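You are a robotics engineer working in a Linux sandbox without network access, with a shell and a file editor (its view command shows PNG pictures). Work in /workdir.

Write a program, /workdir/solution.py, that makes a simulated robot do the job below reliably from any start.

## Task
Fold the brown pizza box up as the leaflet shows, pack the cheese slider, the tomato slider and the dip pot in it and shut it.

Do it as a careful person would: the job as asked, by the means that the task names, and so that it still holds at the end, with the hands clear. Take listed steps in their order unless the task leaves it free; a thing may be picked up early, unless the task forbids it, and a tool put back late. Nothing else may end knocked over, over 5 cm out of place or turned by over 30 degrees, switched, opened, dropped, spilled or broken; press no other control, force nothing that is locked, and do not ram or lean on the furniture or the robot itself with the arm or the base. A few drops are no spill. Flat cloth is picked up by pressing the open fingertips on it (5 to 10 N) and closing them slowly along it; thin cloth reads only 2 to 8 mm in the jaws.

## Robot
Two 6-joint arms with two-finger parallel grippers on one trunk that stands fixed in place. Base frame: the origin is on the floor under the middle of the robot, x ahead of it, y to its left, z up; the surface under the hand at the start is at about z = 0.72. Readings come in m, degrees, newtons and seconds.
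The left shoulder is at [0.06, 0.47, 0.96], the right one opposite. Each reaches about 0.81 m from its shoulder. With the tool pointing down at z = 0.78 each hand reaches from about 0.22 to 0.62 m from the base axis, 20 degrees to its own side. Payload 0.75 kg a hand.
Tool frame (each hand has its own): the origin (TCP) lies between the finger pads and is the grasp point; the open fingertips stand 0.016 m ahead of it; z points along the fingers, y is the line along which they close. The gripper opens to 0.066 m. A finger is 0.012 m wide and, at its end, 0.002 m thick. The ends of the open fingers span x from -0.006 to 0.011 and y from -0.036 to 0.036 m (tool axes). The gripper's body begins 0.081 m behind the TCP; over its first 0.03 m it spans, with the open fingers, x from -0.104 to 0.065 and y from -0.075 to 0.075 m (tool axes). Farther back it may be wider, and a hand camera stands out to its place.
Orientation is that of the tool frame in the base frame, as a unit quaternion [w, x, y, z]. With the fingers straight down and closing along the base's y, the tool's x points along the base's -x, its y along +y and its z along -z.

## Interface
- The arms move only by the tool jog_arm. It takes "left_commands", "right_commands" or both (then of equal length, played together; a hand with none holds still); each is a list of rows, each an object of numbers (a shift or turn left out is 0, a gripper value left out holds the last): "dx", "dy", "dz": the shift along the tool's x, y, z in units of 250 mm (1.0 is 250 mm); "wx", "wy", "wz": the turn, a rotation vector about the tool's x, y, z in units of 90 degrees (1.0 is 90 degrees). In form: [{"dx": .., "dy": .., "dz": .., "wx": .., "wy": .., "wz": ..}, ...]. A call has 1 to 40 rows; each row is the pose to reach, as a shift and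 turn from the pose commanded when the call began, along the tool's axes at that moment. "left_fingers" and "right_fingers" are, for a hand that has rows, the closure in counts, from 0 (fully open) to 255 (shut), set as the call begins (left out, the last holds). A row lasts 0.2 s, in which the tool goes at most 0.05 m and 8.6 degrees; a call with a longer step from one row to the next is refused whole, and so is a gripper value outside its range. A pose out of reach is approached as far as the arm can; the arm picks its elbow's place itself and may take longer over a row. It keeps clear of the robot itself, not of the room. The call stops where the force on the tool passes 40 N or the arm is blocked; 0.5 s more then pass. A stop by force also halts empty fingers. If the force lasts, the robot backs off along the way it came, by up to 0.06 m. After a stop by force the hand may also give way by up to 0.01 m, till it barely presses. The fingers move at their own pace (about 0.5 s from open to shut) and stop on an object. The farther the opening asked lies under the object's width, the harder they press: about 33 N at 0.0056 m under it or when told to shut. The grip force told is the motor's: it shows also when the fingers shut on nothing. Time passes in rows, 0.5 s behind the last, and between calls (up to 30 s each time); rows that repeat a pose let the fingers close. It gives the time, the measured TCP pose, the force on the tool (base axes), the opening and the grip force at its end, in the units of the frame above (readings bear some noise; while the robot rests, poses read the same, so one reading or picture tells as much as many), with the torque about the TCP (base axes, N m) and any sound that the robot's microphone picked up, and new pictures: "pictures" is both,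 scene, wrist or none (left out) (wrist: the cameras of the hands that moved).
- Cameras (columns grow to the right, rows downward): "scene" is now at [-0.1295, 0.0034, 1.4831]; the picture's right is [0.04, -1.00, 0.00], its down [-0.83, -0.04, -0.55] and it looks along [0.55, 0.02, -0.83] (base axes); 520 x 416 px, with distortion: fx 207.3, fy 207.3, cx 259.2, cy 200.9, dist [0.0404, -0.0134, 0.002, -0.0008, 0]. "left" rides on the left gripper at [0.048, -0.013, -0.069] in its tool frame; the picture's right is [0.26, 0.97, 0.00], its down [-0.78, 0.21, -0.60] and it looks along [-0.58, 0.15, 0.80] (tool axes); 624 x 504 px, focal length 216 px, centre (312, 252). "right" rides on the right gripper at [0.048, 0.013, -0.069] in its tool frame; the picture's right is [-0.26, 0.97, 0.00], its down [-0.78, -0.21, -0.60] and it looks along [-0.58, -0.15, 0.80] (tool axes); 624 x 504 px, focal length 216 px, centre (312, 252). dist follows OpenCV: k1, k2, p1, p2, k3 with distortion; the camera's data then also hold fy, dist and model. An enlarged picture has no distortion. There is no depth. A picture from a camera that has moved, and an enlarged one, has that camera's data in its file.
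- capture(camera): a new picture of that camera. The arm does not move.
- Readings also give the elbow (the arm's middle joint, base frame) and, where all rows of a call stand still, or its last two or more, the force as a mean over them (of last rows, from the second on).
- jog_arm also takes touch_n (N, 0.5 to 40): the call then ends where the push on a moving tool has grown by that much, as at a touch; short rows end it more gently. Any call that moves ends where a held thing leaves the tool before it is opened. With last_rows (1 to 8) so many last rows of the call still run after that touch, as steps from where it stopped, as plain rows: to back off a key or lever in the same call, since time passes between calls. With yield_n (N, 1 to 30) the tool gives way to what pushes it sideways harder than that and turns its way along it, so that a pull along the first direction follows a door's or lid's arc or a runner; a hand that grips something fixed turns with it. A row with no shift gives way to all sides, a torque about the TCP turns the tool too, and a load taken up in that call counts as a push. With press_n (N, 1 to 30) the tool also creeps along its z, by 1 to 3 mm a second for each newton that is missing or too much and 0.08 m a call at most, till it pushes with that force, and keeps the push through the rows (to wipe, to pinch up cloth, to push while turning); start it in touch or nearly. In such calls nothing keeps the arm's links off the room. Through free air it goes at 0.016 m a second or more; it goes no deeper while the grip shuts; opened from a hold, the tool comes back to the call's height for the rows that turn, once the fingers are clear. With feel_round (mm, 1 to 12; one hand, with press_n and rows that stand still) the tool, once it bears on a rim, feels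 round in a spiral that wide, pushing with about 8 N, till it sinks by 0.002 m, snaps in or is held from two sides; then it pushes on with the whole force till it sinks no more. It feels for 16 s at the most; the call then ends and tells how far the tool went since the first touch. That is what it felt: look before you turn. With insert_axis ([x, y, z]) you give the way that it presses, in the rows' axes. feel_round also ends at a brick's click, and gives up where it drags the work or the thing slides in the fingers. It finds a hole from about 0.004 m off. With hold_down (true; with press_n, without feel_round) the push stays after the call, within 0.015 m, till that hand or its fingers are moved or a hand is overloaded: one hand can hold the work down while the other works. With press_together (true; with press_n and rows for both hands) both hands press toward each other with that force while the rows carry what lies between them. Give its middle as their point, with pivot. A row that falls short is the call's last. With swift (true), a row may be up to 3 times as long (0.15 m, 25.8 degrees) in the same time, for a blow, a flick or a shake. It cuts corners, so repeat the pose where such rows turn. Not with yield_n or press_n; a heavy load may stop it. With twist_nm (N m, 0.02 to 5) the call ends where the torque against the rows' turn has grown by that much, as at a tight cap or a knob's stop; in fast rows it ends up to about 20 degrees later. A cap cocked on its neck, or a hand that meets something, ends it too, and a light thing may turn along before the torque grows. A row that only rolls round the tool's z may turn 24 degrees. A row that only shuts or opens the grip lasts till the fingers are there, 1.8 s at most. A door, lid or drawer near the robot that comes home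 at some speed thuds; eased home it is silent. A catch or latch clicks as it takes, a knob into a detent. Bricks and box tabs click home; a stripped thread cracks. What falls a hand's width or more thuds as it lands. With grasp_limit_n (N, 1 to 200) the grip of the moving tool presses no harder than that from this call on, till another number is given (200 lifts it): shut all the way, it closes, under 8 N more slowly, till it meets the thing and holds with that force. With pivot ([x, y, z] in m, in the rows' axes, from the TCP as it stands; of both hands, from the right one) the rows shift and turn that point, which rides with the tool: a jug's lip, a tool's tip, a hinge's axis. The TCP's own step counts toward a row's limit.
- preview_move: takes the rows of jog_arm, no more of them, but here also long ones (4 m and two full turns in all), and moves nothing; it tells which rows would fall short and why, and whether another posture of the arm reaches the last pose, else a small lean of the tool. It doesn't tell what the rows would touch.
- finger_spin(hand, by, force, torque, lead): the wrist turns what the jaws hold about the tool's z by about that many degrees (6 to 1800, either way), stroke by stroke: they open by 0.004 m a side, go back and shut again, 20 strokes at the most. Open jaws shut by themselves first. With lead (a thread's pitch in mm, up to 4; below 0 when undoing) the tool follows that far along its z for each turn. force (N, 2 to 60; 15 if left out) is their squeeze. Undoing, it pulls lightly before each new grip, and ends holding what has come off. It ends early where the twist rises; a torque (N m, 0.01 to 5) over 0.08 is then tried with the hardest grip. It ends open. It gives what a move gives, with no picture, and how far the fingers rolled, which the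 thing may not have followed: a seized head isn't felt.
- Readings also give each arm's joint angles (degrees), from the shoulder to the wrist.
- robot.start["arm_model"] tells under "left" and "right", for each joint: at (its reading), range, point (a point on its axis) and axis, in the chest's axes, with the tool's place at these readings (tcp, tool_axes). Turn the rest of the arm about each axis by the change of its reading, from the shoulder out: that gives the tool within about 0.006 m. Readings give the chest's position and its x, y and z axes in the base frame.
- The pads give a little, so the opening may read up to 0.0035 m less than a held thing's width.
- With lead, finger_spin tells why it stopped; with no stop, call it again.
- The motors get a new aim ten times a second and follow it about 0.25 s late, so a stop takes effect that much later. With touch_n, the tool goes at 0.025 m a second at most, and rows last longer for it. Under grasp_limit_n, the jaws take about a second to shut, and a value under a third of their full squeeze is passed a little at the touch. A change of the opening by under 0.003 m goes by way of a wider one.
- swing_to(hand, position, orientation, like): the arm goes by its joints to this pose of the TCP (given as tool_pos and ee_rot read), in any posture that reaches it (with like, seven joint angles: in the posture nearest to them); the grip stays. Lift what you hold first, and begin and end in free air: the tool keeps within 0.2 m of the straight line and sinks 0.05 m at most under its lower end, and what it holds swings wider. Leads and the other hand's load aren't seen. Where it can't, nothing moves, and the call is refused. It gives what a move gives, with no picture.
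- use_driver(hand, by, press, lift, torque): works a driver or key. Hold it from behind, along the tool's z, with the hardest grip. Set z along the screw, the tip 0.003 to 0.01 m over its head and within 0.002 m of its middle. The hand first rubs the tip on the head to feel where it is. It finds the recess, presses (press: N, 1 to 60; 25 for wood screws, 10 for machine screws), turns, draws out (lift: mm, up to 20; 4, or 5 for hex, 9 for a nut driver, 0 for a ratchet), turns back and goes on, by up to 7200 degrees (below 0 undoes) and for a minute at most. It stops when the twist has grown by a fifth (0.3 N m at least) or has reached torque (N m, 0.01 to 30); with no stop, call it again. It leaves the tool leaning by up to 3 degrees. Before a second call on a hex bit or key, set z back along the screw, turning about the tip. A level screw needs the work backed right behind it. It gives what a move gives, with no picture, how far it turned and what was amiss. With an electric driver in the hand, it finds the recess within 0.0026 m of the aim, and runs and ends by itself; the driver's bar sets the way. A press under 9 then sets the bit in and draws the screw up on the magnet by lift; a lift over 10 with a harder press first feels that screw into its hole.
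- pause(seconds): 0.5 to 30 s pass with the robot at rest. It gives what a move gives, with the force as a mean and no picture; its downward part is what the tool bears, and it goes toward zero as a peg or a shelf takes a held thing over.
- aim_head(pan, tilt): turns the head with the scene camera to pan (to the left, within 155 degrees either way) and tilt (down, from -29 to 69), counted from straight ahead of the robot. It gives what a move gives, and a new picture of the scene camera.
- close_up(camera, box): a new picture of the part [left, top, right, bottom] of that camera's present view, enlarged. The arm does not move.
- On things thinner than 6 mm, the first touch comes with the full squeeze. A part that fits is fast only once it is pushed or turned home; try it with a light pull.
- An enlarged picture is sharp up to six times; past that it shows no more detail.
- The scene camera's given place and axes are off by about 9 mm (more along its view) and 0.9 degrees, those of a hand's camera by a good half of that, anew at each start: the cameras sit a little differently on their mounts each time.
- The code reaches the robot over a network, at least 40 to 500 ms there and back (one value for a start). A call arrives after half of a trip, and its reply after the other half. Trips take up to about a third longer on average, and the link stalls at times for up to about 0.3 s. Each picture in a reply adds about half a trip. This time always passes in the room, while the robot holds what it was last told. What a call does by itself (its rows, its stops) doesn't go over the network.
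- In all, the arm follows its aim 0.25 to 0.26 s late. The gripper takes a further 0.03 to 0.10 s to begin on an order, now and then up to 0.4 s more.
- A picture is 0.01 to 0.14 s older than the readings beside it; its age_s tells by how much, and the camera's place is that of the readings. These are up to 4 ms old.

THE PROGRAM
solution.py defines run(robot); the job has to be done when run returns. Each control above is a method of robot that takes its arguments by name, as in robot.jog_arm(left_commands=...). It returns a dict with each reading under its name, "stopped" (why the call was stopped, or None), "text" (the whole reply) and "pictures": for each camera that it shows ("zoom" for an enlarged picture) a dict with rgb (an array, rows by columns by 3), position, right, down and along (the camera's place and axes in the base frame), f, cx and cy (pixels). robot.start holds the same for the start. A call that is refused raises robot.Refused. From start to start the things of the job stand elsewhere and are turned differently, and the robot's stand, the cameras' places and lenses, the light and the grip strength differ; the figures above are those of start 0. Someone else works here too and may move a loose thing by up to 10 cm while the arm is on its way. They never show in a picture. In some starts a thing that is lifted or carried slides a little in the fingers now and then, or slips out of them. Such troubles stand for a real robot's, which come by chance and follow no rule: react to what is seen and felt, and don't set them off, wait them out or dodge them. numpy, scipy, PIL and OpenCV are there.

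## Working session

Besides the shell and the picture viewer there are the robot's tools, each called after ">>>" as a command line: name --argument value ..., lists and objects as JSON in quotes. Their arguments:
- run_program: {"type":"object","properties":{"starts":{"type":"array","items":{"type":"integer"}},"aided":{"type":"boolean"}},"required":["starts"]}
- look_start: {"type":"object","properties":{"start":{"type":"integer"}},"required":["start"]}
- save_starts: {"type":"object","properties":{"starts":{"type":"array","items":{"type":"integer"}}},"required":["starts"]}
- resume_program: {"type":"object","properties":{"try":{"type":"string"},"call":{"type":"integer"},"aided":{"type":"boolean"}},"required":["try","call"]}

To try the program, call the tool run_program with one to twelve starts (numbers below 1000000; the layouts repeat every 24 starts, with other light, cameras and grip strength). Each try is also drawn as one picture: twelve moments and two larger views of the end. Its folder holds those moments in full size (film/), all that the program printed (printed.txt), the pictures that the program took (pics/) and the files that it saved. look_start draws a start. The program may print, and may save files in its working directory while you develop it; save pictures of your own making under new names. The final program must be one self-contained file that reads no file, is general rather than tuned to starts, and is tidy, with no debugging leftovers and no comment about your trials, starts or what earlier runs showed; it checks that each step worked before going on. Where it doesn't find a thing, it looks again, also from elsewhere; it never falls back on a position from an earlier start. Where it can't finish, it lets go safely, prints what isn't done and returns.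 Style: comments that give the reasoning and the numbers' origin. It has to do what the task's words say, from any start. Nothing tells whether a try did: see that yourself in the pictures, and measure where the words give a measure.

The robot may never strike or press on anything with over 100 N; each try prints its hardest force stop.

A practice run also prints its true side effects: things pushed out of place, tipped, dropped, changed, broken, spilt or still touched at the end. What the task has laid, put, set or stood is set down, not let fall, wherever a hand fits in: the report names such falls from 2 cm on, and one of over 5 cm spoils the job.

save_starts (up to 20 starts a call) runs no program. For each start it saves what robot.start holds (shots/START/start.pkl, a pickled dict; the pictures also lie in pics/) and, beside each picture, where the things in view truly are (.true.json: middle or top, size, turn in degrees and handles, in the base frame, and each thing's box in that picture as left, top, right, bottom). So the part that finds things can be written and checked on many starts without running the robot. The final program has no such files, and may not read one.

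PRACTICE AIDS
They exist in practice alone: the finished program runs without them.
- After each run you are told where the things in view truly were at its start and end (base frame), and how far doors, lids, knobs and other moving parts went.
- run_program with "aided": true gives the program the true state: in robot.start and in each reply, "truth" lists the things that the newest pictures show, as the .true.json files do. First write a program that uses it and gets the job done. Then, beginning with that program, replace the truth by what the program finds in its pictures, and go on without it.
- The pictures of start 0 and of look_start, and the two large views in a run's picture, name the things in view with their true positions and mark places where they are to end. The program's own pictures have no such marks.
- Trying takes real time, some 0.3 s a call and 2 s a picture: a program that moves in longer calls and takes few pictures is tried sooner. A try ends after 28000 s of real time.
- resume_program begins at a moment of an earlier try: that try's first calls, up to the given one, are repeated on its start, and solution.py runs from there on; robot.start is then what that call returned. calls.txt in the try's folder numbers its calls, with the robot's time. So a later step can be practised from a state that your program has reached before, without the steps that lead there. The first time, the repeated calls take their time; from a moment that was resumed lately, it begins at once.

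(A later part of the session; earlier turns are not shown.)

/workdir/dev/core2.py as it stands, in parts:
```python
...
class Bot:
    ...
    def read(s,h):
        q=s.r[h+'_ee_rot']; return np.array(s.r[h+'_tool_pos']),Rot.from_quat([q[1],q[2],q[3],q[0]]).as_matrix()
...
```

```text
truly, at the start (base frame, m): brown pizza box middle [0.292, -0.18, 0.721], turned 160.0 degrees; cheese slider middle [0.552, 0.069, 0.745], turned -6.0 degrees; brown pizza box inside top [0.291, -0.182, 0.723], turned 160.0 degrees; tomato slider middle [0.562, 0.156, 0.745], turned 34.0 degrees; dip pot middle [0.543, -0.019, 0.738], turned -6.0 degrees; brown pizza box left side middle [0.409, -0.223, 0.721], turned to 0.0 degrees (shut 90.0, open 0.0); brown pizza box inner wall middle [0.354, -0.011, 0.721], turned to -0.0 degrees (shut 90.0, open 0.0); brown pizza box left front ear middle [0.449, -0.113, 0.721], turned to -0.0 degrees (shut 90.0, open 0.0); order tray middle [0.552, 0.069, 0.724], turned -6.0 degrees; brown pizza box wall top middle [0.344, -0.04, 0.721], turned to -0.0 degrees (shut 90.0, open 0.0); brown pizza box front wall middle [0.333, -0.069, 0.721], turned to -0.0 degrees (shut 90.0, open 0.0); brown pizza box left back ear middle [0.368, -0.334, 0.721], turned to 0.0 degrees (shut 90.0, open 0.0); brown pizza box back wall middle [0.251, -0.292, 0.721], turned to -0.0 degrees (shut 90.0, open 0.0); brown pizza box right front ear middle [0.216, -0.027, 0.721], turned to -0.0 degrees (shut 90.0, open 0.0); brown pizza box left lid wing middle [0.317, -0.442, 0.721], turned to 0.0 degrees (shut 90.0, open 0.0); brown pizza box lid middle [0.212, -0.399, 0.721], turned to 0.0 degrees (shut 90.0, open 0.0)
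truly, at the end (base frame, m): brown pizza box inside top [0.352, -0.105, 0.723], turned 162.0 degrees; pizza box leaflet middle [0.44, -0.525, 0.853], turned -134.0 degrees; brown pizza box back wall middle [0.323, -0.191, 0.749], turned to 89.3 degrees (shut 90.0, open 0.0); brown pizza box right back ear middle [0.26, -0.166, 0.749], turned to 89.7 degrees (shut 90.0, open 0.0); brown pizza box lid middle [0.351, -0.109, 0.777], turned to 90.4 degrees (shut 90.0, open 0.0); brown pizza box left lid wing middle [0.439, -0.134, 0.755], turned to 90.2 degrees (shut 90.0, open 0.0); brown pizza box left side middle [0.444, -0.134, 0.749], turned to 89.2 degrees (shut 90.0, open 0.0); brown pizza box right lid wing middle [0.266, -0.077, 0.755], turned to 96.0 degrees (shut 90.0, open 0.0); brown pizza box right side middle [0.26, -0.073, 0.749], turned to 89.3 degrees (shut 90.0, open 0.0)
truly, parts that move: brown pizza box left side turns from 90 (shut) to 0 (open) degrees: 0 at the start, -0.1 to 143.6 on the way, 89.2 at the end; brown pizza box inner wall turns from 90 (shut) to 0 (open) degrees: -0 at the start, -0 to 103.8 on the way, 95.7 at the end; brown pizza box left front ear turns from 90 (shut) to 0 (open) degrees: -0 at the start, -16.3 to 156.5 on the way, 89.6 at the end; brown pizza box wall top turns from 90 (shut) to 0 (open) degrees: -0 at the start, -0.1 to 97.4 on the way, 83.5 at the end; brown pizza box front wall turns from 90 (shut) to 0 (open) degrees: -0 at the start, -3.5 to 90.6 on the way, 89.5 at the end; brown pizza box left back ear turns from 90 (shut) to 0 (open) degrees: 0 at the start, -16.6 to 156.5 on the way, 89.6 at the end; brown pizza box back wall turns from 90 (shut) to 0 (open) degrees: -0 at the start, -0.7 to 90.5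 on the way, 89.3 at the end; brown pizza box right front ear turns from 90 (shut) to 0 (open) degrees: -0 at the start, -36.2 to 155.7 on the way, 89.6 at the end

start 116: the program ran to its end; ended at 1543 s after 704 calls; force stops 0; side effects: none; picture: runs/057_start116/film.png
truly, at the start (base frame, m): brown pizza box middle [0.327, -0.247, 0.721], turned 114.0 degrees; cheese slider middle [0.594, 0.039, 0.745], turned -45.0 degrees; brown pizza box inside top [0.325, -0.247, 0.723], turned 114.0 degrees; tomato slider middle [0.656, 0.101, 0.745], turned -5.0 degrees; dip pot middle [0.532, -0.024, 0.738], turned -45.0 degrees; brown pizza box front wall middle [0.436, -0.199, 0.721], turned to -0.0 degrees (shut 90.0, open 0.0); brown pizza box right side middle [0.276, -0.133, 0.721], turned to 0.0 degrees (shut 90.0, open 0.0); brown pizza box wall top middle [0.464, -0.186, 0.721], turned to -0.0 degrees (shut 90.0, open 0.0); brown pizza box left side middle [0.377, -0.36, 0.721], turned to 0.0 degrees (shut 90.0, open 0.0); brown pizza box back wall middle [0.217, -0.295, 0.721], turned to -0.0 degrees (shut 90.0, open 0.0); brown pizza box right front ear middle [0.384, -0.086, 0.721], turned to -0.0 degrees (shut 90.0, open 0.0); brown pizza box left front ear middle [0.484, -0.313, 0.721], turned to -0.0 degrees (shut 90.0, open 0.0); brown pizza box inner wall middle [0.492, -0.174, 0.721], turned to -0.0 degrees (shut 90.0, open 0.0); brown pizza box right back ear middle [0.169, -0.181, 0.721], turned to 0.0 degrees (shut 90.0, open 0.0); brown pizza box left back ear middle [0.269, -0.408, 0.721], turned to 0.0 degrees (shut 90.0, open 0.0); pizza box leaflet middle [0.449, -0.538, 0.853], turned -141.0 degrees
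truly, at the end (base frame, m): brown pizza box middle [0.362, -0.105, 0.721], turned 159.0 degrees; brown pizza box inside top [0.361, -0.107, 0.723], turned 159.0 degrees; pizza box leaflet middle [0.449, -0.538, 0.853], turned -141.0 degrees; brown pizza box back wall middle [0.329, -0.191, 0.749], turned to 89.7 degrees (shut 90.0, open 0.0); brown pizza box right back ear middle [0.268, -0.164, 0.749], turned to 89.6 degrees (shut 90.0, open 0.0); brown pizza box lid middle [0.36, -0.11, 0.775], turned to 91.4 degrees (shut 90.0, open 0.0); brown pizza box left lid wing middle [0.446, -0.139, 0.753], turned to 94.1 degrees (shut 90.0, open 0.0); brown pizza box left side middle [0.452, -0.14, 0.749], turned to 89.4 degrees (shut 90.0, open 0.0); brown pizza box right lid wing middle [0.278, -0.075, 0.753], turned to 97.9 degrees (shut 90.0, open 0.0); brown pizza box right side middle [0.272, -0.071, 0.749], turned to 89.4 degrees (shut 90.0, open 0.0)
truly, parts that move: brown pizza box front wall turns from 90 (shut) to 0 (open) degrees: -0 at the start, -2.1 to 91 on the way, 89.6 at the end; brown pizza box right side turns from 90 (shut) to 0 (open) degrees: 0 at the start, -0.1 to 146.5 on the way, 89.4 at the end; brown pizza box wall top turns from 90 (shut) to 0 (open) degrees: -0 at the start, -0.3 to 96.7 on the way, 80 at the end; brown pizza box left side turns from 90 (shut) to 0 (open) degrees: 0 at the start, 0 to 146.3 on the way, 89.4 at the end; brown pizza box back wall turns from 90 (shut) to 0 (open) degrees: -0 at the start, -0.4 to 90.5 on the way, 89.7 at the end; brown pizza box right front ear turns from 90 (shut) to 0 (open) degrees: -0 at the start, -27.9 to 156.1 on the way, 89.6 at the end; brown pizza box left front ear turns from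 90 (shut) to 0 (open) degrees: -0 at the start, -27.9 to 155.2 on the way, 89.6 at the end; brown pizza box inner wall turns from 90 (shut) to 0 (open) degrees: -0 at the start, -0 to 110.4 on the way, 99.1 at the end

start 118: the program ran to its end; ended at 1555 s after 618 calls; force stops 1, the hardest at 40 N; side effects: none; picture: runs/057_start118/film.png
truly, at the start (base frame, m): brown pizza box middle [0.286, -0.218, 0.721], turned 132.0 degrees; cheese slider middle [0.5, 0.098, 0.745], turned -84.0 degrees; brown pizza box inside top [0.285, -0.219, 0.723], turned 132.0 degrees; tomato slider middle [0.588, 0.107, 0.745], turned -44.0 degrees; dip pot middle [0.413, 0.088, 0.738], turned -84.0 degrees; brown pizza box front wall middle [0.374, -0.137, 0.721], turned to -0.0 degrees (shut 90.0, open 0.0); brown pizza box wall top middle [0.397, -0.116, 0.721], turned to -0.0 degrees (shut 90.0, open 0.0); brown pizza box left front ear middle [0.456, -0.23, 0.721], turned to -0.0 degrees (shut 90.0, open 0.0); brown pizza box inner wall middle [0.419, -0.096, 0.721], turned to -0.0 degrees (shut 90.0, open 0.0); brown pizza box left side middle [0.37, -0.309, 0.721], turned to 0.0 degrees (shut 90.0, open 0.0); brown pizza box right front ear middle [0.289, -0.047, 0.721], turned to -0.0 degrees (shut 90.0, open 0.0); order tray middle [0.5, 0.098, 0.724], turned -84.0 degrees; brown pizza box right side middle [0.202, -0.126, 0.721], turned to 0.0 degrees (shut 90.0, open 0.0); brown pizza box back wall middle [0.198, -0.298, 0.721], turned to -0.0 degrees (shut 90.0, open 0.0); brown pizza box left back ear middle [0.283, -0.388, 0.721], turned to 0.0 degrees (shut 90.0, open 0.0); yellow t-shirt middle [0.675, -0.29, 0.764], its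 own corners (two of the hem, then the upper outer ends) [[0.614, -0.362, 0.723], [0.669, -0.269, 0.722], [0.709, -0.438, 0.732], [0.584, -0.296, 0.721]], the middle of its top edge [0.775, -0.235, 0.724], 12% lying open
truly, at the end (base frame, m): brown pizza box middle [0.372, -0.093, 0.721], turned 160.0 degrees; brown pizza box inside top [0.372, -0.095, 0.723], turned 160.0 degrees; pizza box leaflet middle [0.442, -0.527, 0.853], turned -143.0 degrees; brown pizza box back wall middle [0.341, -0.18, 0.749], turned to 87.7 degrees (shut 90.0, open 0.0); brown pizza box right back ear middle [0.279, -0.154, 0.749], turned to 89.8 degrees (shut 90.0, open 0.0); brown pizza box lid middle [0.37, -0.1, 0.776], turned to 92.3 degrees (shut 90.0, open 0.0); brown pizza box left lid wing middle [0.456, -0.127, 0.755], turned to 94.2 degrees (shut 90.0, open 0.0); brown pizza box left side middle [0.463, -0.125, 0.749], turned to 90.1 degrees (shut 90.0, open 0.0); brown pizza box right lid wing middle [0.286, -0.066, 0.755], turned to 95.6 degrees (shut 90.0, open 0.0); brown pizza box right side middle [0.282, -0.061, 0.749], turned to 90.5 degrees (shut 90.0, open 0.0)
truly, parts that move: brown pizza box front wall turns from 90 (shut) to 0 (open) degrees: -0 at the start, -0.7 to 90.6 on the way, 89.5 at the end; brown pizza box wall top turns from 90 (shut) to 0 (open) degrees: -0 at the start, -0.3 to 97.8 on the way, 83 at the end; brown pizza box left front ear turns from 90 (shut) to 0 (open) degrees: -0 at the start, -27.9 to 153.9 on the way, 89.6 at the end; brown pizza box inner wall turns from 90 (shut) to 0 (open) degrees: -0 at the start, -0.1 to 109.6 on the way, 96.2 at the end; brown pizza box left side turns from 90 (shut) to 0 (open) degrees: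 0 at the start, -0.1 to 146.6 on the way, 90.1 at the end; brown pizza box right front ear turns from 90 (shut) to 0 (open) degrees: -0 at the start, -43.2 to 153.9 on the way, 89.6 at the end; brown pizza box right side turns from 90 (shut) to 0 (open) degrees: 0 at the start, 0 to 150.5 on the way, 90.5 at the end; brown pizza box back wall turns from 90 (shut) to 0 (open) degrees: -0 at the start, -0.6 to 90.5 on the way, 87.7 at the end
```

```bash
cd /workdir; for s in 85 91; do echo == $s; sed -n '/STEP raise the front wall/,$p' runs/057_start$s/log.txt | grep -v "^ *File\|^    \|STATE" | cut -c1-170 | awk '/ tip \[/{n++; if(n>48) next} {print}' | head -95; done
```

```text
== 85
213 STEP raise the front wall
213 hold 31 right
218    r tip [-1 -99 33] err [2 -1 1] ff [0 0 0] F [3 -1 5] gap 2.2 grip 15.0
219    r tip [-16 -104 33] err [2 -1 1] ff [0 0 0] F [3 -0 5] gap 2.2 grip 14.8
226    L [0.71] [314 -173 47] b  | err [1.1 0.6 0.3] 
226 team apart 36: l 22 at [193 82] z [-25 -32] | r 27 at [-38 62] z [9 33]
230    r tip [-38 63 6] err [0 1 1] ff [0 0 -24] F [-5 -0 26] gap 0.0 grip 18.0
233    l tip [184 91 1] err [-2 0 -1] ff [-13 0 -5] F [15 -0 5] gap 43.0 grip 7.0
234    l tip [104 113 33] err [-72 27 -3] ff [-11 -0 -5] F [-1 -2 -1] gap 40.0 grip 0.0
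234 miss Trouble on the way to raise the front wall: the edge slipped off the finger
240    L [0.76] [316 -170 47] b IW=7 WT=9 | err [0.4 0.2 0.3] 
240 team apart 33: l 24 at [193 82] z [-24 -30] | r 25 at [-38 62] z [-1 24]
244    r tip [-39 61 6] err [-0 -1 1] ff [0 0 -24] F [-4 -3 26] gap 0.0 grip 17.9
248    l tip [64 83 80] err [-7 1 5] ff [-3 0 0] F [4 4 2] gap 40.4 grip 0.8
256    L [0.84] [316 -170 47] b FE+=90 FE-=90 FW=51 IW=9 WT=12 | err [-0.4 -1.2  0.2] 
256 STEP fold the inner wall down until both tabs click
256 team apart 49: l 25 at [186 50] z [-7 -34] | r 28 at [-30 -40] z [7 7]
260    r tip [-30 -38 5] err [-0 2 1] ff [0 0 -24] F [-3 -0 20] gap 0.0 grip 17.8
265    l tip [103 50 76] err [5 -0 -3] ff [0 0 -1] F [3 5 2] gap 55.8 grip 0.0
266    l tip [93 50 68] err [7 -0 -0] ff [0 0 -2] F [5 7 5] gap 55.9 grip 0.0
267    l tip [86 50 57] err [6 -0 -1] ff [0 0 -3] F [3 7 6] gap 55.9 grip 0.0
268    l tip [80 49 50] err [6 -1 -1] ff [0 0 -3] F [3 5 5] gap 48.9 grip 0.0
269    l tip [78 49 52] err [-1 -1 -1] ff [0 0 -5] F [0 -1 6] gap 39.9 grip 2.1
270    l tip [85 49 52] err [1 -1 -2] ff [0 0 -7] F [-1 -9 2] gap 29.0 grip 2.1
271    l tip [84 50 49] err [-0 -0 -1] ff [0 0 -10] F [1 -1 9] gap 28.3 grip 3.9
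272    l tip [84 50 44] err [0 -0 1] ff [0 0 -10] F [2 3 12] gap 26.6 grip 2.7
273    l tip [83 49 44] err [-1 -1 7] ff [0 0 -8] F [2 5 13] gap 26.0 grip 5.2
274 | stopped in row 3 (left hand): the held thing left the tool; the commanded pose is now the measured one
275    l tip [81 51 27] err [-2 1 -2] ff [0 0 -5] F [0 -1 1] gap 26.0 grip 3.2
276    l tip [79 49 22] err [-1 -1 6] ff [0 0 -2] F [2 8 4] gap 28.1 grip 1.7
277    l tip [78 51 15] err [-1 1 6] ff [0 0 -3] F [1 6 5] gap 31.0 grip 1.3
278    l tip [81 50 14] err [1 0 2] ff [0 0 3] F [-3 -7 -7] gap 22.3 grip 21.7
279    l tip [83 50 15] err [-2 0 3] ff [3 0 3] F [-8 -4 -5] gap 19.6 grip 20.5
280    l tip [88 49 15] err [2 -1 3] ff [5 -0 3] F [-9 -6 -4] gap 12.9 grip 22.0
281    l tip [97 45 15] err [7 -5 3] ff [7 -0 3] F [-13 -9 -7] gap 9.2 grip 24.0
282    l tip [109 43 16] err [20 -7 4] ff [7 -0 3] F [-8 -3 -6] gap 31.6 grip 4.0
288    L [0.87] [323 -165 44] b FW=90 IW=109 S+=91 S-=90 WT=70 | err [ 1.2 -1.   0. ] 
288 hold 31 right
293    r tip [88 -1 34] err [0 -3 2] ff [0 0 0] F [-1 -0 4] gap 9.2 grip 13.6
294    r tip [74 7 34] err [0 -4 2] ff [0 0 0] F [3 -1 6] gap 8.5 grip 12.5
301    L BAD [0.58, 0.58, 0.58] [312 -173 48] b FW=52 IW=63 S-=88 WT=54 | err [22.1 19.5  0. ] FW+38 S+-5 S-+3 top+31
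301 hold 31 right
306    r tip [88 -9 33] err [0 -2 1] ff [0 0 0] F [-0 -1 4] gap 0.0 grip 9.0
306 miss Trouble on the way to slide the box: the jaws shut on nothing
318    L BAD [0.54, 0.54, 0.52, 0.52] [303 -183 47] b FE+=93 FE-=93 FW=32 | err [28.  25.4  0.1] FW+58 S+-4 FE+-4 S-+3 FE--4 top+30
318 hold 32 right
323    r tip [90 -1 34] err [2 -1 1] ff [0 0 0] F [2 -0 2] gap 0.8 grip 0.1
324    r tip [69 1 39] err [5 -4 7] ff [0 0 0] F [2 -1 5] gap 0.3 grip 0.0
336    L BAD [0.51, 0.51, 0.51, 0.56, 0.45, 0.45] [304 -185 47] b S-=85 | err [-0.7 -4.4 -0.3] FW+60 S+-4 FE+-4 FE--4 BE-+3 top+30
336 hold 31 right
339 miss Trouble on the way to slide the box: the box has been moved
344    L BAD [0.48, 0.57] [304 -185 47] b  | err [-3.4 -7.4  0.1] FW+60 S+-3 FE+-4 BE++3 FE--4 BE-+7 top+30
344 hold 31 right
347 miss Trouble on the way to fold the inner wall down until both tabs click: the box has been moved
357    L [0.47, 0.47, 0.8] [304 -185 46] b  | err [ 0.4 -1.2 -0.1] 
357 team apart 42: l 26 at [129 50] z [-7 -31] | r 25 at [-60 -40] z [-18 -10]
361    r tip [-61 -39 5] err [-1 1 1] ff [0 0 -24] F [-6 -2 26] gap 0.0 grip 18.4
366    l tip [99 50 74] err [1 -0 -5] ff [0 0 -1] F [1 7 1] gap 56.1 grip 0.1
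367    l tip [89 48 63] err [3 -2 -5] ff [0 0 -2] F [2 8 2] gap 56.1 grip 0.0
368    l tip [88 45 63] err [8 -5 4] ff [0 0 -3] F [6 14 14] gap 55.8 grip 0.0
369    l tip [91 40 62] err [16 -10 11] ff [0 0 -3] F [9 16 19] gap 48.4 grip 0.1
370    l tip [95 39 60] err [16 -11 8] ff [0 0 -5] F [5 5 15] gap 37.6 grip 0.0
371    l tip [99 40 58] err [15 -10 3] ff [0 0 -7] F [3 -7 5] gap 28.3 grip 0.1
372    l tip [96 49 37] err [12 -1 -12] ff [0 0 -10] F [1 -2 4] gap 27.0 grip 0.1
373    l tip [92 53 29] err [8 3 -14] ff [0 0 -10] F [2 4 4] gap 25.6 grip 0.1
374    l tip [89 53 24] err [5 3 -13] ff [0 0 -8] F [1 2 2] gap 23.2 grip 0.1
375    l tip [85 51 21] err [2 1 -7] ff [0 0 -5] F [1 5 4] gap 24.4 grip 0.1
376    l tip [82 47 14] err [1 -3 -2] ff [0 0 -2] F [4 7 4] gap 27.3 grip 0.2
377    l tip [79 45 12] err [-0 -5 3] ff [0 0 -3] F [3 5 7] gap 30.0 grip 0.0
378    l tip [79 45 18] err [-2 -5 6] ff [0 0 3] F [-3 -8 -3] gap 0.0 grip 18.8
379    l tip [75 45 22] err [-6 -5 10] ff [0 0 3] F [-2 -2 -0] gap 30.6 grip 0.1
385    L [0.82] [304 -185 46] b FW=15 | err [-0.2 -0.6  0.3] 
385 team apart 31: l 26 at [145 50] z [-7 -31] | r 29 at [-60 -20] z [-12 -4]
389    r tip [-62 -20 5] err [-2 0 1] ff [0 0 -24] F [-5 2 29] gap 0.0 grip 17.5
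394    l tip [100 50 76] err [2 -0 -3] ff [0 0 -1] F [2 6 0] gap 55.9 grip 0.1
395    l tip [89 51 67] err [4 1 -2] ff [0 0 -2] F [2 7 1] gap 55.9 grip 0.1
413    L [0.88] [305 -185 46] b  | err [-0.6 -0.6 -0. ] 
413 team apart 51: l 24 at [145 50] z [-7 -31] | r 24 at [-60 -20] z [-16 16]
441    L [0.83] [305 -184 46] b S-=83 | err [-0.4 -0.6  0.1] 
441 team apart 30: l 24 at [146 50] z [-6 -37] | r 30 at [-60 0] z [-10 7]
469    L [0.7] [305 -184 46] b S+=88 | err [-1.5 -1.   0.2] top-5
469 team apart 32: l 24 at [155 50] z [-7 -31] | r 27 at [-45 -20] z [2 -2]
497    L [0.79] [306 -183 46] b  | err [ 0.3 -0.9  0.2] FW-3
497 team apart 33: l 26 at [147 50] z [-7 -31] | r 30 at [-60 -0] z [-4 17]
525    L [0.8] [306 -183 46] b  | err [-0.  -0.7  0.1] 
525 team apart 30: l 25 at [147 50] z [-6 -37] | r 28 at [-60 -20] z [-6 -0]
553    L [0.79] [306 -184 46] b  | err [-0.1 -0.4  0.1] 
553 old_front()
<run_path>.GiveUp: could not fold the inner wall down until both tabs click

553 END t=1053 cpu 94
== 91
246 STEP raise the front wall
246 hold 31 right
251    r tip [2 -97 30] err [-1 2 -2] ff [0 0 0] F [-1 -0 3] gap 2.1 grip 14.0
252    r tip [-19 -109 31] err [2 -1 -1] ff [0 0 0] F [3 0 1] gap 2.3 grip 14.6
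259    L [0.72] [320 -199 49] b  | err [-0.7  0.4  0.2] 
259 hold 31 right
264    r tip [-8 -99 32] err [-1 -0 -0] ff [0 0 0] F [1 -1 4] gap 2.1 grip 14.7
265    r tip [-9 -99 34] err [1 -1 2] ff [0 0 0] F [1 -1 2] gap 2.3 grip 14.7
272    L [0.81] [319 -200 49] b S-=85 | err [-1.8 -0.1  0.1] 
272 team apart 37: l 5 at [193 82] z [-24 -29] | r 26 at [-18 82] z [-1 63]
276    r tip [-21 82 2] err [-2 -0 -2] ff [0 0 -24] F [-7 -1 29] gap 0.0 grip 23.6
279    l tip [188 92 2] err [1 1 -1] ff [-12 -0 -5] F [18 -1 6] gap 42.2 grip 7.4
280    l tip [103 115 39] err [-73 28 3] ff [-11 0 -5] F [-0 2 1] gap 39.9 grip 0.0
280 miss Trouble on the way to raise the front wall: the edge slipped off the finger
286    L [0.76] [320 -199 50] b IW=22 WT=7 | err [-1.   0.1  0.2] top-3
286 team apart 50: l 6 at [193 82] z [-19 -29] | r 22 at [-58 62] z [-16 56]
290    r tip [-63 62 2] err [-5 -0 -3] ff [0 0 -24] F [-6 -2 27] gap 0.0 grip 23.1
294    l tip [61 82 80] err [-10 -0 7] ff [-3 -0 0] F [5 4 4] gap 40.1 grip 0.6
302    L [0.77] [320 -198 50] b FE+=90 FE-=91 FW=51 WT=10 | err [-1.5 -1.5  0. ] FW-4
302 STEP fold the inner wall down until both tabs click
302 team apart 36: l 23 at [177 50] z [-6 -37] | r 30 at [-45 -20] z [-4 7]
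306    r tip [-47 -21 2] err [-2 -1 -1] ff [0 0 -24] F [-4 1 23] gap 0.0 grip 23.4
311    l tip [99 50 79] err [1 0 1] ff [0 0 -1] F [2 5 3] gap 56.1 grip 0.1
312    l tip [86 50 68] err [1 0 -0] ff [0 0 -2] F [4 7 4] gap 56.1 grip 0.6
313    l tip [81 50 59] err [1 0 0] ff [0 0 -3] F [4 7 6] gap 56.1 grip 0.2
314    l tip [76 50 51] err [1 -0 -0] ff [0 0 -3] F [3 8 6] gap 49.1 grip 0.1
315    l tip [79 50 51] err [-1 -0 -2] ff [0 0 -5] F [-0 -3 6] gap 39.5 grip 4.1
316 | stopped in row 2 (left hand): the held thing left the tool; the commanded pose is now the measured one
317 | stopped in row 1 (left hand): the held thing left the tool; the commanded pose is now the measured one
318    l tip [89 50 53] err [5 -0 -1] ff [0 0 -7] F [-1 -5 3] gap 28.3 grip 1.7
319    l tip [90 50 49] err [6 0 -1] ff [0 0 -10] F [0 2 8] gap 27.7 grip 2.0
320    l tip [88 51 43] err [4 1 0] ff [0 0 -10] F [0 1 7] gap 27.5 grip 1.6
321    l tip [83 54 35] err [-0 4 -2] ff [0 0 -8] F [1 4 6] gap 25.2 grip 1.4
322    l tip [82 52 29] err [-0 2 1] ff [0 0 -5] F [2 6 6] gap 25.0 grip 1.0
323    l tip [81 49 21] err [0 -1 5] ff [0 0 -2] F [4 7 6] gap 25.8 grip 1.1
324    l tip [80 49 13] err [-1 -1 4] ff [0 0 -3] F [3 6 5] gap 28.3 grip 1.4
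325    l tip [89 49 12] err [7 -1 -0] ff [0 0 3] F [-5 -10 -8] gap 8.4 grip 33.6
326    l tip [80 49 21] err [-1 -1 9] ff [0 0 3] F [-2 -2 -2] gap 30.7 grip 1.6
332    L [0.77] [320 -198 50] b IW=73 S+=88 S-=88 WT=26 | err [-1.6 -1.8  0.1] FW-5 top+3
332 team apart 30: l 22 at [117 50] z [-7 -34] | r 30 at [-60 -0] z [-9 13]
336    r tip [-62 0 2] err [-2 0 -1] ff [0 0 -24] F [-0 -1 23] gap 0.0 grip 23.7
341    l tip [99 53 76] err [1 3 -2] ff [0 0 -1] F [2 6 2] gap 56.3 grip 0.2
342    l tip [91 50 69] err [5 -0 0] ff [0 0 -2] F [5 10 5] gap 56.3 grip 0.1
343    l tip [85 46 71] err [5 -4 13] ff [0 0 -3] F [8 17 18] gap 55.9 grip 0.0
344    l tip [84 42 71] err [9 -8 20] ff [0 0 -3] F [10 17 22] gap 48.3 grip 0.0
345    l tip [85 42 70] err [5 -8 18] ff [0 0 -5] F [3 3 17] gap 37.4 grip 0.0
346    l tip [87 42 68] err [3 -8 13] ff [0 0 -7] F [-0 -7 10] gap 27.5 grip 0.1
347    l tip [89 42 66] err [5 -8 17] ff [0 0 -10] F [3 3 19] gap 25.2 grip 0.0
348    l tip [88 41 65] err [4 -9 22] ff [0 0 -10] F [5 10 26] gap 25.2 grip 0.0
349    l tip [88 41 64] err [4 -9 27] ff [0 0 -8] F [8 14 28] gap 23.7 grip 0.0
350 | stopped in row 3 (left hand): the force on the tool passed its limit at 40 N (the readings are from after the stop); the commanded pose is now the measured one
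350 miss Trouble on the way to fold the inner wall down until both tabs click: stopped in row 3 (left hand): the force on the tool passed its limit at 40 N (the readings 
356    L [0.77] [319 -197 50] b  | err [-0.8 -0.4 -0. ] 
356 team apart 40: l 23 at [115 50] z [-7 -34] | r 24 at [-60 -0] z [-7 26]
360    r tip [-63 -1 3] err [-3 -1 -1] ff [0 0 -24] F [-3 1 24] gap 0.0 grip 24.1
365    l tip [99 49 77] err [1 -1 -2] ff [0 0 -1] F [1 6 0] gap 56.5 grip 0.0
366    l tip [92 49 68] err [7 -1 -0] ff [0 0 -2] F [5 9 4] gap 56.7 grip 0.0
367    l tip [91 45 69] err [11 -5 11] ff [0 0 -3] F [9 17 16] gap 56.3 grip 0.0
368    l tip [88 40 70] err [14 -10 19] ff [0 0 -3] F [11 19 23] gap 48.7 grip 0.1
369    l tip [90 40 69] err [11 -10 17] ff [0 0 -5] F [4 1 15] gap 38.0 grip 0.0
370    l tip [98 40 65] err [14 -10 11] ff [0 0 -7] F [2 -4 9] gap 27.5 grip 0.1
371    l tip [104 40 60] err [20 -10 11] ff [0 0 -10] F [8 7 20] gap 26.2 grip 0.0
372    l tip [99 51 33] err [15 1 -11] ff [0 0 -10] F [2 3 4] gap 25.8 grip 0.1
373    l tip [94 53 28] err [10 3 -9] ff [0 0 -8] F [4 4 4] gap 24.6 grip 0.1
374    l tip [87 50 25] err [5 0 -3] ff [0 0 -5] F [4 6 3] gap 24.8 grip 0.0
375    l tip [82 47 19] err [1 -3 2] ff [0 0 -2] F [3 8 4] gap 27.7 grip 0.0
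376    l tip [80 46 13] err [1 -4 4] ff [0 0 -3] F [4 6 6] gap 30.7 grip 0.0
377    l tip [78 46 20] err [-2 -4 8] ff [0 0 3] F [-2 -4 -1] gap 0.0 grip 25.9
384    L [0.67] [319 -198 50] b FE+=93 FE-=93 FW=18 IW=78 | err [-1.9 -1.3  0.4] FW-8 FE+-4
384 team apart 30: l 22 at [167 50] z [-7 -34] | r 30 at [-45 -20] z [1 -5]
412    L [0.77] [319 -198 50] b FW=16 | err [-1.2  0.4 -0. ] 
412 team apart 35: l 24 at [159 50] z [-6 -37] | r 31 at [-45 -0] z [3 10]
440    L [0.82] [319 -198 50] b  | err [-1.5 -0.6  0. ] FW-5
440 team apart 34: l 24 at [160 50] z [-7 -31] | r 30 at [-60 -20] z [-4 -11]
468    L [0.62, 0.62, 0.77] [319 -198 50] b IW=81 | err [-0.9 -0.2  0.2] FW-5 top+3
468 team apart 30: l 23 at [158 50] z [-6 -37] | r 27 at [-60 20] z [-5 20]
496    L [0.81] [319 -198 50] b FE+=90 FW=13 S+=86 | err [-1.8 -0.3 -0.1] FW-4
496 team apart 31: l 24 at [159 50] z [-7 -31] | r 31 at [-45 -20] z [2 1]
524    L [0.61, 0.61, 0.74] [319 -198 50] b  | err [-1.  -1.   0.2] FW-8 top+4
524 team apart 42: l 23 at [160 50] z [-6 -37] | r 30 at [-45 -20] z [4 9]
552    L [0.8] [319 -198 50] b  | err [-1.1 -0.8  0.1] FW-5 top+3
552 old_front()
<run_path>.GiveUp: could not fold the inner wall down until both tabs click

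552 END t=1100 cpu 90
```

```bash
cd /workdir; for s in 89; do echo == $s; sed -n '/STEP raise the front wall/,$p' runs/057_start$s/log.txt | grep -v "^ *File\|^    \|STATE" | cut -c1-170 | head -70; done; grep -h " miss " runs/057_start*/log.txt | sed 's/^[0-9]* miss Trouble on the way to//; s/[0-9.]\+/N/g' | cut -c1-110 | sort | uniq -c | sort -rn
```

```text
== 89
281 STEP raise the front wall
281 hold 31 right
286    r tip [9 -99 31] err [-1 -0 -1] ff [0 0 0] F [-0 -1 4] gap 2.0 grip 17.9
287    r tip [-14 -106 32] err [-1 -1 -1] ff [0 0 0] F [1 0 1] gap 2.0 grip 17.3
294    L [0.77] [318 -209 53] b  | err [-1.4  0.6 -0.1] 
294 team apart 32: l 14 at [193 82] z [-21 -30] | r 26 at [-58 62] z [-32 45]
298    r tip [-61 63 5] err [-3 1 0] ff [0 0 -24] F [-4 0 27] gap 0.0 grip 25.1
301    l tip [186 94 5] err [-1 3 2] ff [-12 -0 -5] F [19 9 8] gap 42.1 grip 7.0
302 | stopped in row 3 (right hand): the force on the tool passed its limit at 42 N (the readings are from after the stop); the commanded pose is now the measured one
302 miss Trouble on the way to raise the front wall: stopped in row 3 (right hand): the force on the tool passed its limit at 42 N (the readings are from after the stop);
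308    L [0.82] [318 -209 53] b  | err [-2.1 -0.7  0.1] top+5
308 team apart 30: l 14 at [193 82] z [-21 -30] | r 28 at [-59 62] z [-27 36]
312    r tip [-60 63 4] err [-1 1 0] ff [0 0 -24] F [-6 -0 28] gap 0.0 grip 0.0
315    l tip [187 93 4] err [1 2 1] ff [-13 -0 -5] F [21 10 8] gap 42.5 grip 7.7
316 | stopped in row 10 (left hand): the arm was blocked (hand on something outside); the commanded pose is now the measured one
316 miss Trouble on the way to raise the front wall: stopped in row 10 (left hand): the arm was blocked (hand on something outside); the commanded pose is now the measure
322    L [0.82] [318 -210 53] b  | err [-1.8 -0.2 -0.1] top+3
322 team apart 28: l 15 at [194 82] z [-25 -29] | r 28 at [-59 62] z [-32 41]
326    r tip [-60 61 4] err [-2 -1 0] ff [0 0 -24] F [-3 -2 29] gap 0.0 grip 0.1
329    l tip [186 93 4] err [-0 2 1] ff [-12 -0 -5] F [19 6 8] gap 42.1 grip 7.3
330 | stopped in row 13 (right hand): the force on the tool passed its limit at 41 N (the readings are from after the stop); the commanded pose is now the measured one
330 miss Trouble on the way to raise the front wall: stopped in row 13 (right hand): the force on the tool passed its limit at 41 N (the readings are from after the stop)
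336    L [0.82] [317 -210 53] b  | err [-1.6 -0.3 -0.2] top+3
336 team apart 43: l 15 at [193 82] z [-18 -30] | r 28 at [-39 62] z [-7 53]
340    r tip [-41 61 4] err [-3 -1 -0] ff [0 0 -24] F [-6 -2 33] gap 0.0 grip 0.1
344    l tip [58 92 73] err [-13 10 -0] ff [-3 -0 0] F [4 7 1] gap 40.2 grip 0.0
352    L [0.78] [318 -212 52] b FE+=90 | err [-2.1 -0.5 -0. ] top+3
352 team apart 34: l 16 at [193 82] z [-18 -30] | r 26 at [-59 62] z [-32 50]
356    r tip [-61 61 5] err [-3 -1 0] ff [0 0 -24] F [-6 1 28] gap 0.0 grip 0.1
359    l tip [187 92 4] err [0 1 2] ff [-13 -0 -5] F [18 8 9] gap 42.1 grip 7.7
360 | stopped in row 19 (left hand): the arm was blocked (hand on something outside); the commanded pose is now the measured one
360 miss Trouble on the way to raise the front wall: stopped in row 19 (left hand): the arm was blocked (hand on something outside); the commanded pose is now the measure
366    L [0.81] [318 -212 52] b  | err [-1.9 -0.3 -0. ] top+3
366 team apart 41: l 15 at [193 82] z [-19 -30] | r 24 at [-19 82] z [16 63]
370    r tip [-22 82 6] err [-3 0 0] ff [0 0 -24] F [-9 -2 37] gap 0.0 grip 0.0
373 | stopped in row 9 (right hand): the force on the tool passed its limit at 43 N (the readings are from after the stop); the commanded pose is now the measured one
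373 miss Trouble on the way to raise the front wall: stopped in row 9 (right hand): the force on the tool passed its limit at 43 N (the readings are from after the stop);
379    L [0.84] [318 -212 52] b  | err [-2.2 -0.4 -0. ] top+4
379 team apart 34: l 15 at [193 82] z [-20 -30] | r 28 at [-18 62] z [10 38]
383    r tip [-21 63 4] err [-3 1 -0] ff [0 0 -24] F [-5 0 32] gap 0.0 grip 0.0
387    l tip [54 94 73] err [-17 12 -1] ff [-3 -0 0] F [4 8 1] gap 40.2 grip 0.2
395    L [0.83] [319 -210 52] b  | err [-2.  -0.2 -0.1] top+4
395 team apart 33: l 14 at [193 82] z [-20 -30] | r 27 at [-38 62] z [-26 51]
399    r tip [-41 62 5] err [-2 0 0] ff [0 0 -24] F [-5 -1 31] gap 0.0 grip 0.1
403    l tip [50 91 73] err [-21 9 -1] ff [-3 0 0] F [5 7 0] gap 40.2 grip 0.0
411    L [0.81] [319 -209 52] b  | err [-1.5 -0.2  0. ] top+4
411 team apart 32: l 14 at [193 82] z [-21 -30] | r 27 at [-38 82] z [-8 61]
415    r tip [-39 83 5] err [-1 1 -0] ff [0 0 -24] F [-4 -0 35] gap 0.0 grip 0.1
419    l tip [53 93 71] err [-18 11 -3] ff [-3 0 0] F [4 7 1] gap 40.2 grip 0.0
427    L [0.82] [320 -214 49] b FW=6 IW=13 WT=39 | err [-2.  -0.9  0.1] 
427 st recent call last):
<run_path>.GiveUp: could not raise the front wall

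427 END t=954 cpu 73
      9  fold the side-: the edge slipped off the finger
      5  raise the front wall: the edge slipped off the finger
      4  raise the front wall: stopped in row N (right hand): the force on the tool passed its limit at N N (the readi
      4  raise the front wall: stopped in row N (left hand): the arm was blocked (hand on something outside); the comm
      3  fold the wing+: the edge slipped off the finger
      2  slide the box: stopped in row N (right hand): the force on the tool passed its limit at N N (the readings are
      2  fold the side+: the edge slipped off the finger
      1  slide the box: the jaws shut on nothing
      1  slide the box: the box has been moved
      1  pack the cheese slider: stopped in row N (left hand): the held thing left the tool; the commanded pose is now
      1  fold the wing-: the edge slipped off the finger
      1  fold the inner wall down until both tabs click: the box has been moved
      1  fold the inner wall down until both tabs click: stopped in row N (left hand): the force on the tool passed it
      1  fold the back ear+: there is no room for both hands
      1  fold the back ear+: stopped in row N (right hand): the held thing left the tool; the commanded pose is now th
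      1  fold the back ear+: stopped in row N (right hand): the force on the tool passed its limit at N N (the reading
      1  fold the back ear+: stopped in row N (right hand): the arm was blocked (hand on the robot's body); the comman
```

```bash
cd /workdir; for s in 72 73 75 79 80 98 107 116 118; do echo == $s; sed -n '/STEP raise the front wall/,/STEP fold the inner/p' runs/057_start$s/log.txt | grep -v "STATE\|STEP\|hold\|ff \[0 0 0\]" | awk '/team/{f=1} f' | sed 's/Trouble on the way to raise the front wall//; s/gap [0-9.]* //' | cut -c1-130; done
```

```text
== 72
252 team apart 42: l 22 at [194 82] z [-28 -31] | r 27 at [-58 62] z [-23 50]
256    r tip [-60 62 3] err [-2 -0 -1] ff [0 0 -24] F [-6 1 27] grip 24.1
259    l tip [184 93 1] err [-3 2 -3] ff [-12 0 -5] F [15 0 4] grip 6.7
260    l tip [112 112 30] err [-65 25 -6] ff [-11 0 -5] F [-1 -2 -4] grip 0.1
260 miss : the edge slipped off the finger
266    L [0.73] [316 -170 48] b FW=4 IW=3 WT=5 | err [0.5 0.3 0.4] 
266 team apart 39: l 24 at [194 82] z [-25 -30] | r 26 at [-39 62] z [4 22]
270    r tip [-40 62 4] err [-2 0 -1] ff [0 0 -24] F [-2 -1 23] grip 24.4
274    l tip [66 83 77] err [-5 1 3] ff [-3 0 0] F [6 6 2] grip 1.1
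282    L [0.79] [316 -169 48] b FE+=90 FE-=91 FW=51 IW=5 S+=87 WT=8 | err [ 0.  -1.8  0.3] FE+-4
== 73
241 team apart 32: l 10 at [194 82] z [-26 -29] | r 25 at [-58 62] z [-23 36]
245    r tip [-61 62 3] err [-3 0 -2] ff [0 0 -24] F [-3 -0 25] grip 23.6
248    l tip [184 91 4] err [-3 -0 -0] ff [-12 0 -5] F [17 7 5] grip 7.0
249    l tip [138 99 38] err [-39 12 2] ff [-11 -0 -5] F [7 -1 2] grip 3.3
250    l tip [67 83 79] err [-4 1 4] ff [-3 -0 0] F [5 4 2] grip 0.9
258    L [0.82] [316 -176 49] b FE+=90 FE-=90 FW=51 IW=18 WT=14 | err [-1.4 -1.1  0.2] top-3
== 75
267 team apart 30: l 22 at [194 82] z [-28 -29] | r 28 at [-39 62] z [-5 25]
271    r tip [-40 61 3] err [-2 -1 -1] ff [0 0 -24] F [-1 -3 23] grip 24.7
274    l tip [185 90 5] err [-2 -1 1] ff [-12 0 -5] F [18 7 7] grip 7.1
275 | stopped in row 21 (left hand): the arm was blocked (hand on something outside); the commanded pose is now the measured one
275 miss : stopped in row 21 (left hand): the arm was blocked (hand on something outside); the commanded pose is now the measured 
281    L [0.8] [317 -175 47] b  | err [-0.4 -0.4  0.4] top+3
281 team apart 36: l 25 at [194 82] z [-26 -28] | r 28 at [-58 62] z [-24 43]
285    r tip [-60 61 3] err [-2 -1 -2] ff [0 0 -24] F [-2 1 24] grip 24.2
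288    l tip [186 94 5] err [-1 3 1] ff [-12 -0 -5] F [17 5 8] grip 6.6
289    l tip [105 115 31] err [-71 29 -6] ff [-11 0 -5] F [-0 -3 -3] grip 0.2
289 miss : the edge slipped off the finger
295    L [0.74] [319 -173 48] b IW=5 WT=8 | err [-0.8  0.1  0.3] 
295 team apart 40: l 24 at [194 82] z [-26 -31] | r 28 at [-19 62] z [6 43]
299    r tip [-20 61 3] err [-2 -1 -1] ff [0 0 -24] F [-4 0 24] grip 24.3
303    l tip [68 84 75] err [-3 2 1] ff [-3 0 0] F [6 6 3] grip 1.1
311    L [0.78] [319 -173 48] b FE+=93 FE-=93 FW=51 IW=8 WT=11 | err [-1.3 -1.9  0.3] 
== 79
225 team apart 32: l 19 at [194 82] z [-27 -33] | r 28 at [-59 62] z [-18 26]
229    r tip [-60 61 3] err [-2 -1 -2] ff [0 0 -24] F [-4 -2 31] grip 17.3
232    l tip [183 92 4] err [-3 1 1] ff [-12 -0 -5] F [15 -2 9] grip 6.5
233 | stopped in row 26 (right hand): the force on the tool passed its limit at 40 N (the readings are from after the stop); the c
233 miss : stopped in row 26 (right hand): the force on the tool passed its limit at 40 N (the readings are from after the stop); 
239    L [0.81] [314 -200 49] b IW=4 WT=5 | err [0.8 0.9 0. ] 
239 team apart 32: l 22 at [193 82] z [-24 -29] | r 28 at [-39 62] z [-14 40]
243    r tip [-40 61 2] err [-1 -1 -2] ff [0 0 -24] F [-3 -0 21] grip 0.1
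247    l tip [66 83 76] err [-5 1 1] ff [-3 0 0] F [6 7 2] grip 1.1
255    L [0.77] [315 -200 49] b FE+=91 FE-=91 FW=51 IW=8 WT=14 | err [-0.3 -1.   0.1] FW-3 S-+3
== 80
227 team apart 36: l 21 at [193 82] z [-25 -32] | r 28 at [-38 62] z [9 33]
231    r tip [-40 62 5] err [-1 -0 0] ff [0 0 -24] F [-7 -2 30] grip 24.4
234    l tip [189 93 3] err [3 2 1] ff [-12 0 -5] F [19 6 8] grip 8.0
235 | stopped in row 17 (left hand): the arm was blocked (hand on something outside); the commanded pose is now the measured one
235 miss : stopped in row 17 (left hand): the arm was blocked (hand on something outside); the commanded pose is now the measured 
241    L [0.73] [316 -173 47] b  | err [-2.3 -0.7  0.5] 
241 team apart 30: l 22 at [193 82] z [-24 -31] | r 25 at [-19 82] z [-1 56]
245    r tip [-20 81 4] err [-2 -1 -0] ff [0 0 -24] F [-8 0 27] grip 23.7
249    l tip [69 82 77] err [-2 -0 3] ff [-3 -0 0] F [5 5 3] grip 1.5
257    L [0.74] [317 -173 46] b FE+=92 FE-=91 FW=51 IW=7 WT=14 | err [-1.1 -0.6  0.1] 
== 98
242 team apart 34: l 24 at [194 82] z [-27 -31] | r 26 at [-39 62] z [-22 52]
246    r tip [-39 61 3] err [-0 -1 -1] ff [0 0 -24] F [-6 -0 28] grip 24.3
249    l tip [184 91 4] err [-2 0 1] ff [-12 0 -5] F [17 3 10] grip 6.8
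250    l tip [135 99 38] err [-42 12 2] ff [-11 -0 -5] F [6 -2 0] grip 2.9
251    l tip [67 84 75] err [-4 2 -0] ff [-3 0 0] F [5 6 2] grip 1.2
259    L [0.76] [315 -174 48] b FE+=91 FE-=92 FW=51 IW=13 WT=14 | err [-1.6 -1.8  0.4] FW-3 BE-+4
== 107
284 team apart 39: l 22 at [194 82] z [-27 -28] | r 25 at [-18 82] z [12 61]
288    r tip [-23 82 2] err [-4 0 -3] ff [0 0 -24] F [-5 0 29] grip 24.8
291    l tip [185 91 5] err [-2 0 1] ff [-12 0 -5] F [17 10 8] grip 6.9
292    l tip [131 101 34] err [-46 14 -3] ff [-11 0 -5] F [5 -5 -2] grip 2.0
293    l tip [129 102 34] err [-47 15 -5] ff [-11 0 -5] F [4 -6 -2] grip 2.2
294    l tip [129 102 36] err [-48 16 -6] ff [-11 0 -5] F [4 -5 -3] grip 2.0
295    l tip [54 90 76] err [-18 8 1] ff [-3 -0 0] F [3 6 0] grip 0.1
303    L [0.73] [316 -178 45] b FW=5 IW=6 S+=89 WT=10 | err [ 1.9 -0.4  0.1] 
303 team apart 29: l 21 at [194 82] z [-28 -30] | r 28 at [-58 62] z [-15 34]
307    r tip [-61 61 3] err [-2 -1 -2] ff [0 0 -24] F [-5 -2 25] grip 25.3
311    l tip [68 84 75] err [-4 2 -0] ff [-3 0 0] F [6 7 2] grip 1.1
319    L [0.7] [316 -177 45] b FE+=92 FE-=92 FW=51 WT=12 | err [ 0.5 -1.9  0.1] BE-+3
== 116
258 team apart 45: l 21 at [194 82] z [-27 -31] | r 26 at [-18 62] z [-5 59]
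262    r tip [-21 62 2] err [-3 -0 -3] ff [0 0 -24] F [-6 0 26] grip 24.7
265    l tip [185 90 4] err [-1 -1 1] ff [-12 0 -5] F [15 0 6] grip 5.8
266    l tip [139 99 36] err [-37 12 0] ff [-11 0 -5] F [9 -1 1] grip 3.8
267    l tip [68 86 75] err [-3 4 -0] ff [-3 -0 0] F [6 7 2] grip 1.5
275    L [0.83] [317 -182 45] b FE+=94 FE-=93 FW=51 IW=16 WT=12 | err [-1.3 -2.5  0.5] FE+-4
== 118
270 team apart 37: l 10 at [194 82] z [-26 -30] | r 27 at [-38 62] z [-6 47]
274    r tip [-41 64 4] err [-2 2 -1] ff [0 0 -24] F [-6 -0 30] grip 18.8
277    l tip [185 89 6] err [-2 -2 2] ff [-13 -0 -5] F [17 6 8] grip 6.6
278    l tip [107 124 36] err [-69 37 -0] ff [-11 -0 -5] F [1 2 -0] grip 0.0
278 miss : the edge slipped off the finger
284    L [0.77] [316 -223 53] b IW=5 WT=6 | err [ 0.2 -0.3  0. ] 
284 team apart 27: l 10 at [194 82] z [-28 -29] | r 29 at [-38 62] z [4 30]
288    r tip [-42 67 4] err [-4 5 -1] ff [0 0 -24] F [-4 0 30] grip 18.9
292    l tip [70 83 75] err [-2 1 0] ff [-3 -0 0] F [7 7 3] grip 1.6
300    L [0.73] [317 -223 53] b FE+=91 FE-=91 FW=51 IW=8 WT=10 | err [-0.5 -0.7  0.1] 
```

```bash
cd /workdir; for f in runs/057_start*/log.txt; do python3 - $f <<'E'
import sys,re
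t=open(sys.argv[1]).read()
if 'STEP fold the inner' not in t: sys.exit()
t=t.split('STEP fold the inner')[1]; L=t.split('\n'); out=[]
for l in L:
    m=re.search(r' l tip \[(.*?)\] err \[(.*?)\] ff \[(.*?)\] F \[(.*?)\] gap (\S+) grip (\S+)',l)
    if m: e=m[2].split(); out.append(f"{e[0]},{e[2]}"+(f"/{float(m[6]):.0f}" if 4<len(out)<12 else '')+(f"g{float(m[5]):.0f}" if len(out)>12 else ''))
    elif 'left the tool' in l: out[-1]+='*'
    elif 'click' in l and 'heard' in l: out[-1]+='C'
    elif ' L ' in l: print(sys.argv[1][14:-8],' '.join(out),'\n     ',l[l.index(']')+2:][:110]); break
E
done; grep -c "hold" runs/057_start*/log.txt | head -0; for s in 72 73 75 79 80 98 107 116 118; do sed -n '/STEP fold the inner/,/STEP fold the back wall/p' runs/057_start$s/log.txt | grep -c "hold"; done | paste -sd' '
```

```text
107 6,5 9,6 7,7 7,7 2,7 -0,6/2 1,5/2 1,6/6* 1,12/2 -0,12/3 -0,6/4 0,4/2 6,2 4,9g31 
      [316 -177 44] b FE+=90 FE-=90 FW=90 IW=100 S-=89 WT=80 | err [ 1.6 -1.8  0. ] 
116 2,2 4,3 3,1 3,2 -0,1 2,-0/5 1,3/5 -2,8/9 -2,15/7* -0,3/3 1,11/2 -0,10/2 3,8 3,8g11 13,11g31 
      [317 -181 45] b FE+=90 FE-=90 FW=90 IW=108 S+=90 S-=90 WT=70 | err [ 0.3 -1.5  0.4] S+-4
118 6,-2 7,-2 7,-1 5,1 1,1* 5,1/2 5,3/3 3,5/3 2,11/2 -1,10/2 -1,11/3 -2,5/1 0,2 2,2g9 14,5g31 
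      [319 -222 52] b FW=90 IW=100 S+=91 S-=91 WT=79 | err [ 0.7 -1.1 -0.1] 
72 10,0 13,3 11,5 10,5 4,5 1,3/2 2,4/3 0,4/3 -2,7/3** -2,9/4 -2,8/2 -1,4/2 5,3 4,6g30 
      [317 -169 48] b FW=90 IW=109 S+=90 S-=90 WT=70 | err [-0.2 -1.6  0.4] S+-3 FE+-4
73 5,4 2,5 1,5 2,6 -1,5 0,4/3 1,5/4 1,6/4* -0,4/4*** -1,8/2 -1,10/2 -1,8/2 1,5 -2,6g20 2,6g12 -0,6g9 12,6g32 
      [318 -175 48] b FW=90 IW=109 S+=90 S-=90 WT=70 | err [ 0.8 -1.4  0.1] S+-3
75 4,0 6,2 5,1 4,4 -1,3 -1,2/4 -1,3/3** 0,0/7** -0,2/7 0,5/5 -1,6/2 -1,4/1 8,2 -1,2g9 10,6g31 
      [320 -172 48] b FE+=90 FE-=90 FW=90 IW=100 S+=90 S-=89 WT=79 | err [-0.2 -0.6  0.1] S+-3
79 6,-1 7,1 6,-0 6,2 -1,2 1,-0/3** -0,-4/3* -1,-2/2 -1,-1/2 -1,-0/3 -2,5/1 -2,3/1 2,-0 3,0g10 15,3g32 
      [316 -199 49] b FW=90 IW=109 S-=90 WT=70 | err [ 0.7 -0.1  0.1] 
80 6,4 9,6 7,6 6,6 -0,6 -0,3/1 1,4/3 1,4/3* 0,7/4 1,6/3 0,2/3 -0,0/1 7,-2 5,5g30 
      [317 -173 46] b FE+=90 FW=90 IW=109 S-=90 WT=70 | err [ 0.  -0.3  0.1] 
85 5,-3 7,-0 6,-1 6,-1 -1,-1 1,-2/2 -0,-1/4 0,1/3 -1,7/5* -2,-2/3 -1,6/2 -1,6/1 1,2 -2,3g20 2,3g13 7,3g9 20,4g32 
      [323 -165 44] b FW=90 IW=109 S+=91 S-=90 WT=70 | err [ 1.2 -1.   0. ] 
91 1,1 1,-0 1,0 1,-0 -1,-2** 5,-1/2 6,-1/2 4,0/2 -0,-2/1 -0,1/1 0,5/1 -1,4/1 7,-0 -1,9g31 
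      [320 -198 50] b IW=73 S+=88 S-=88 WT=26 | err [-1.6 -1.8  0.1] FW-5 top+3
98 4,1 6,2 4,1 5,2 -1,2 -0,1/4 0,3/4 -1,-0/3 -1,1/3 -1,5/3 -1,5/2 -1,2/4 6,1 4,4g31 
      [315 -174 48] b FE-=90 FW=90 IW=109 S+=90 S-=90 WT=70 | err [ 1.5 -0.5  0. ] S+-4 S-+3
1 1 1 1 1 1 1 3 1
```

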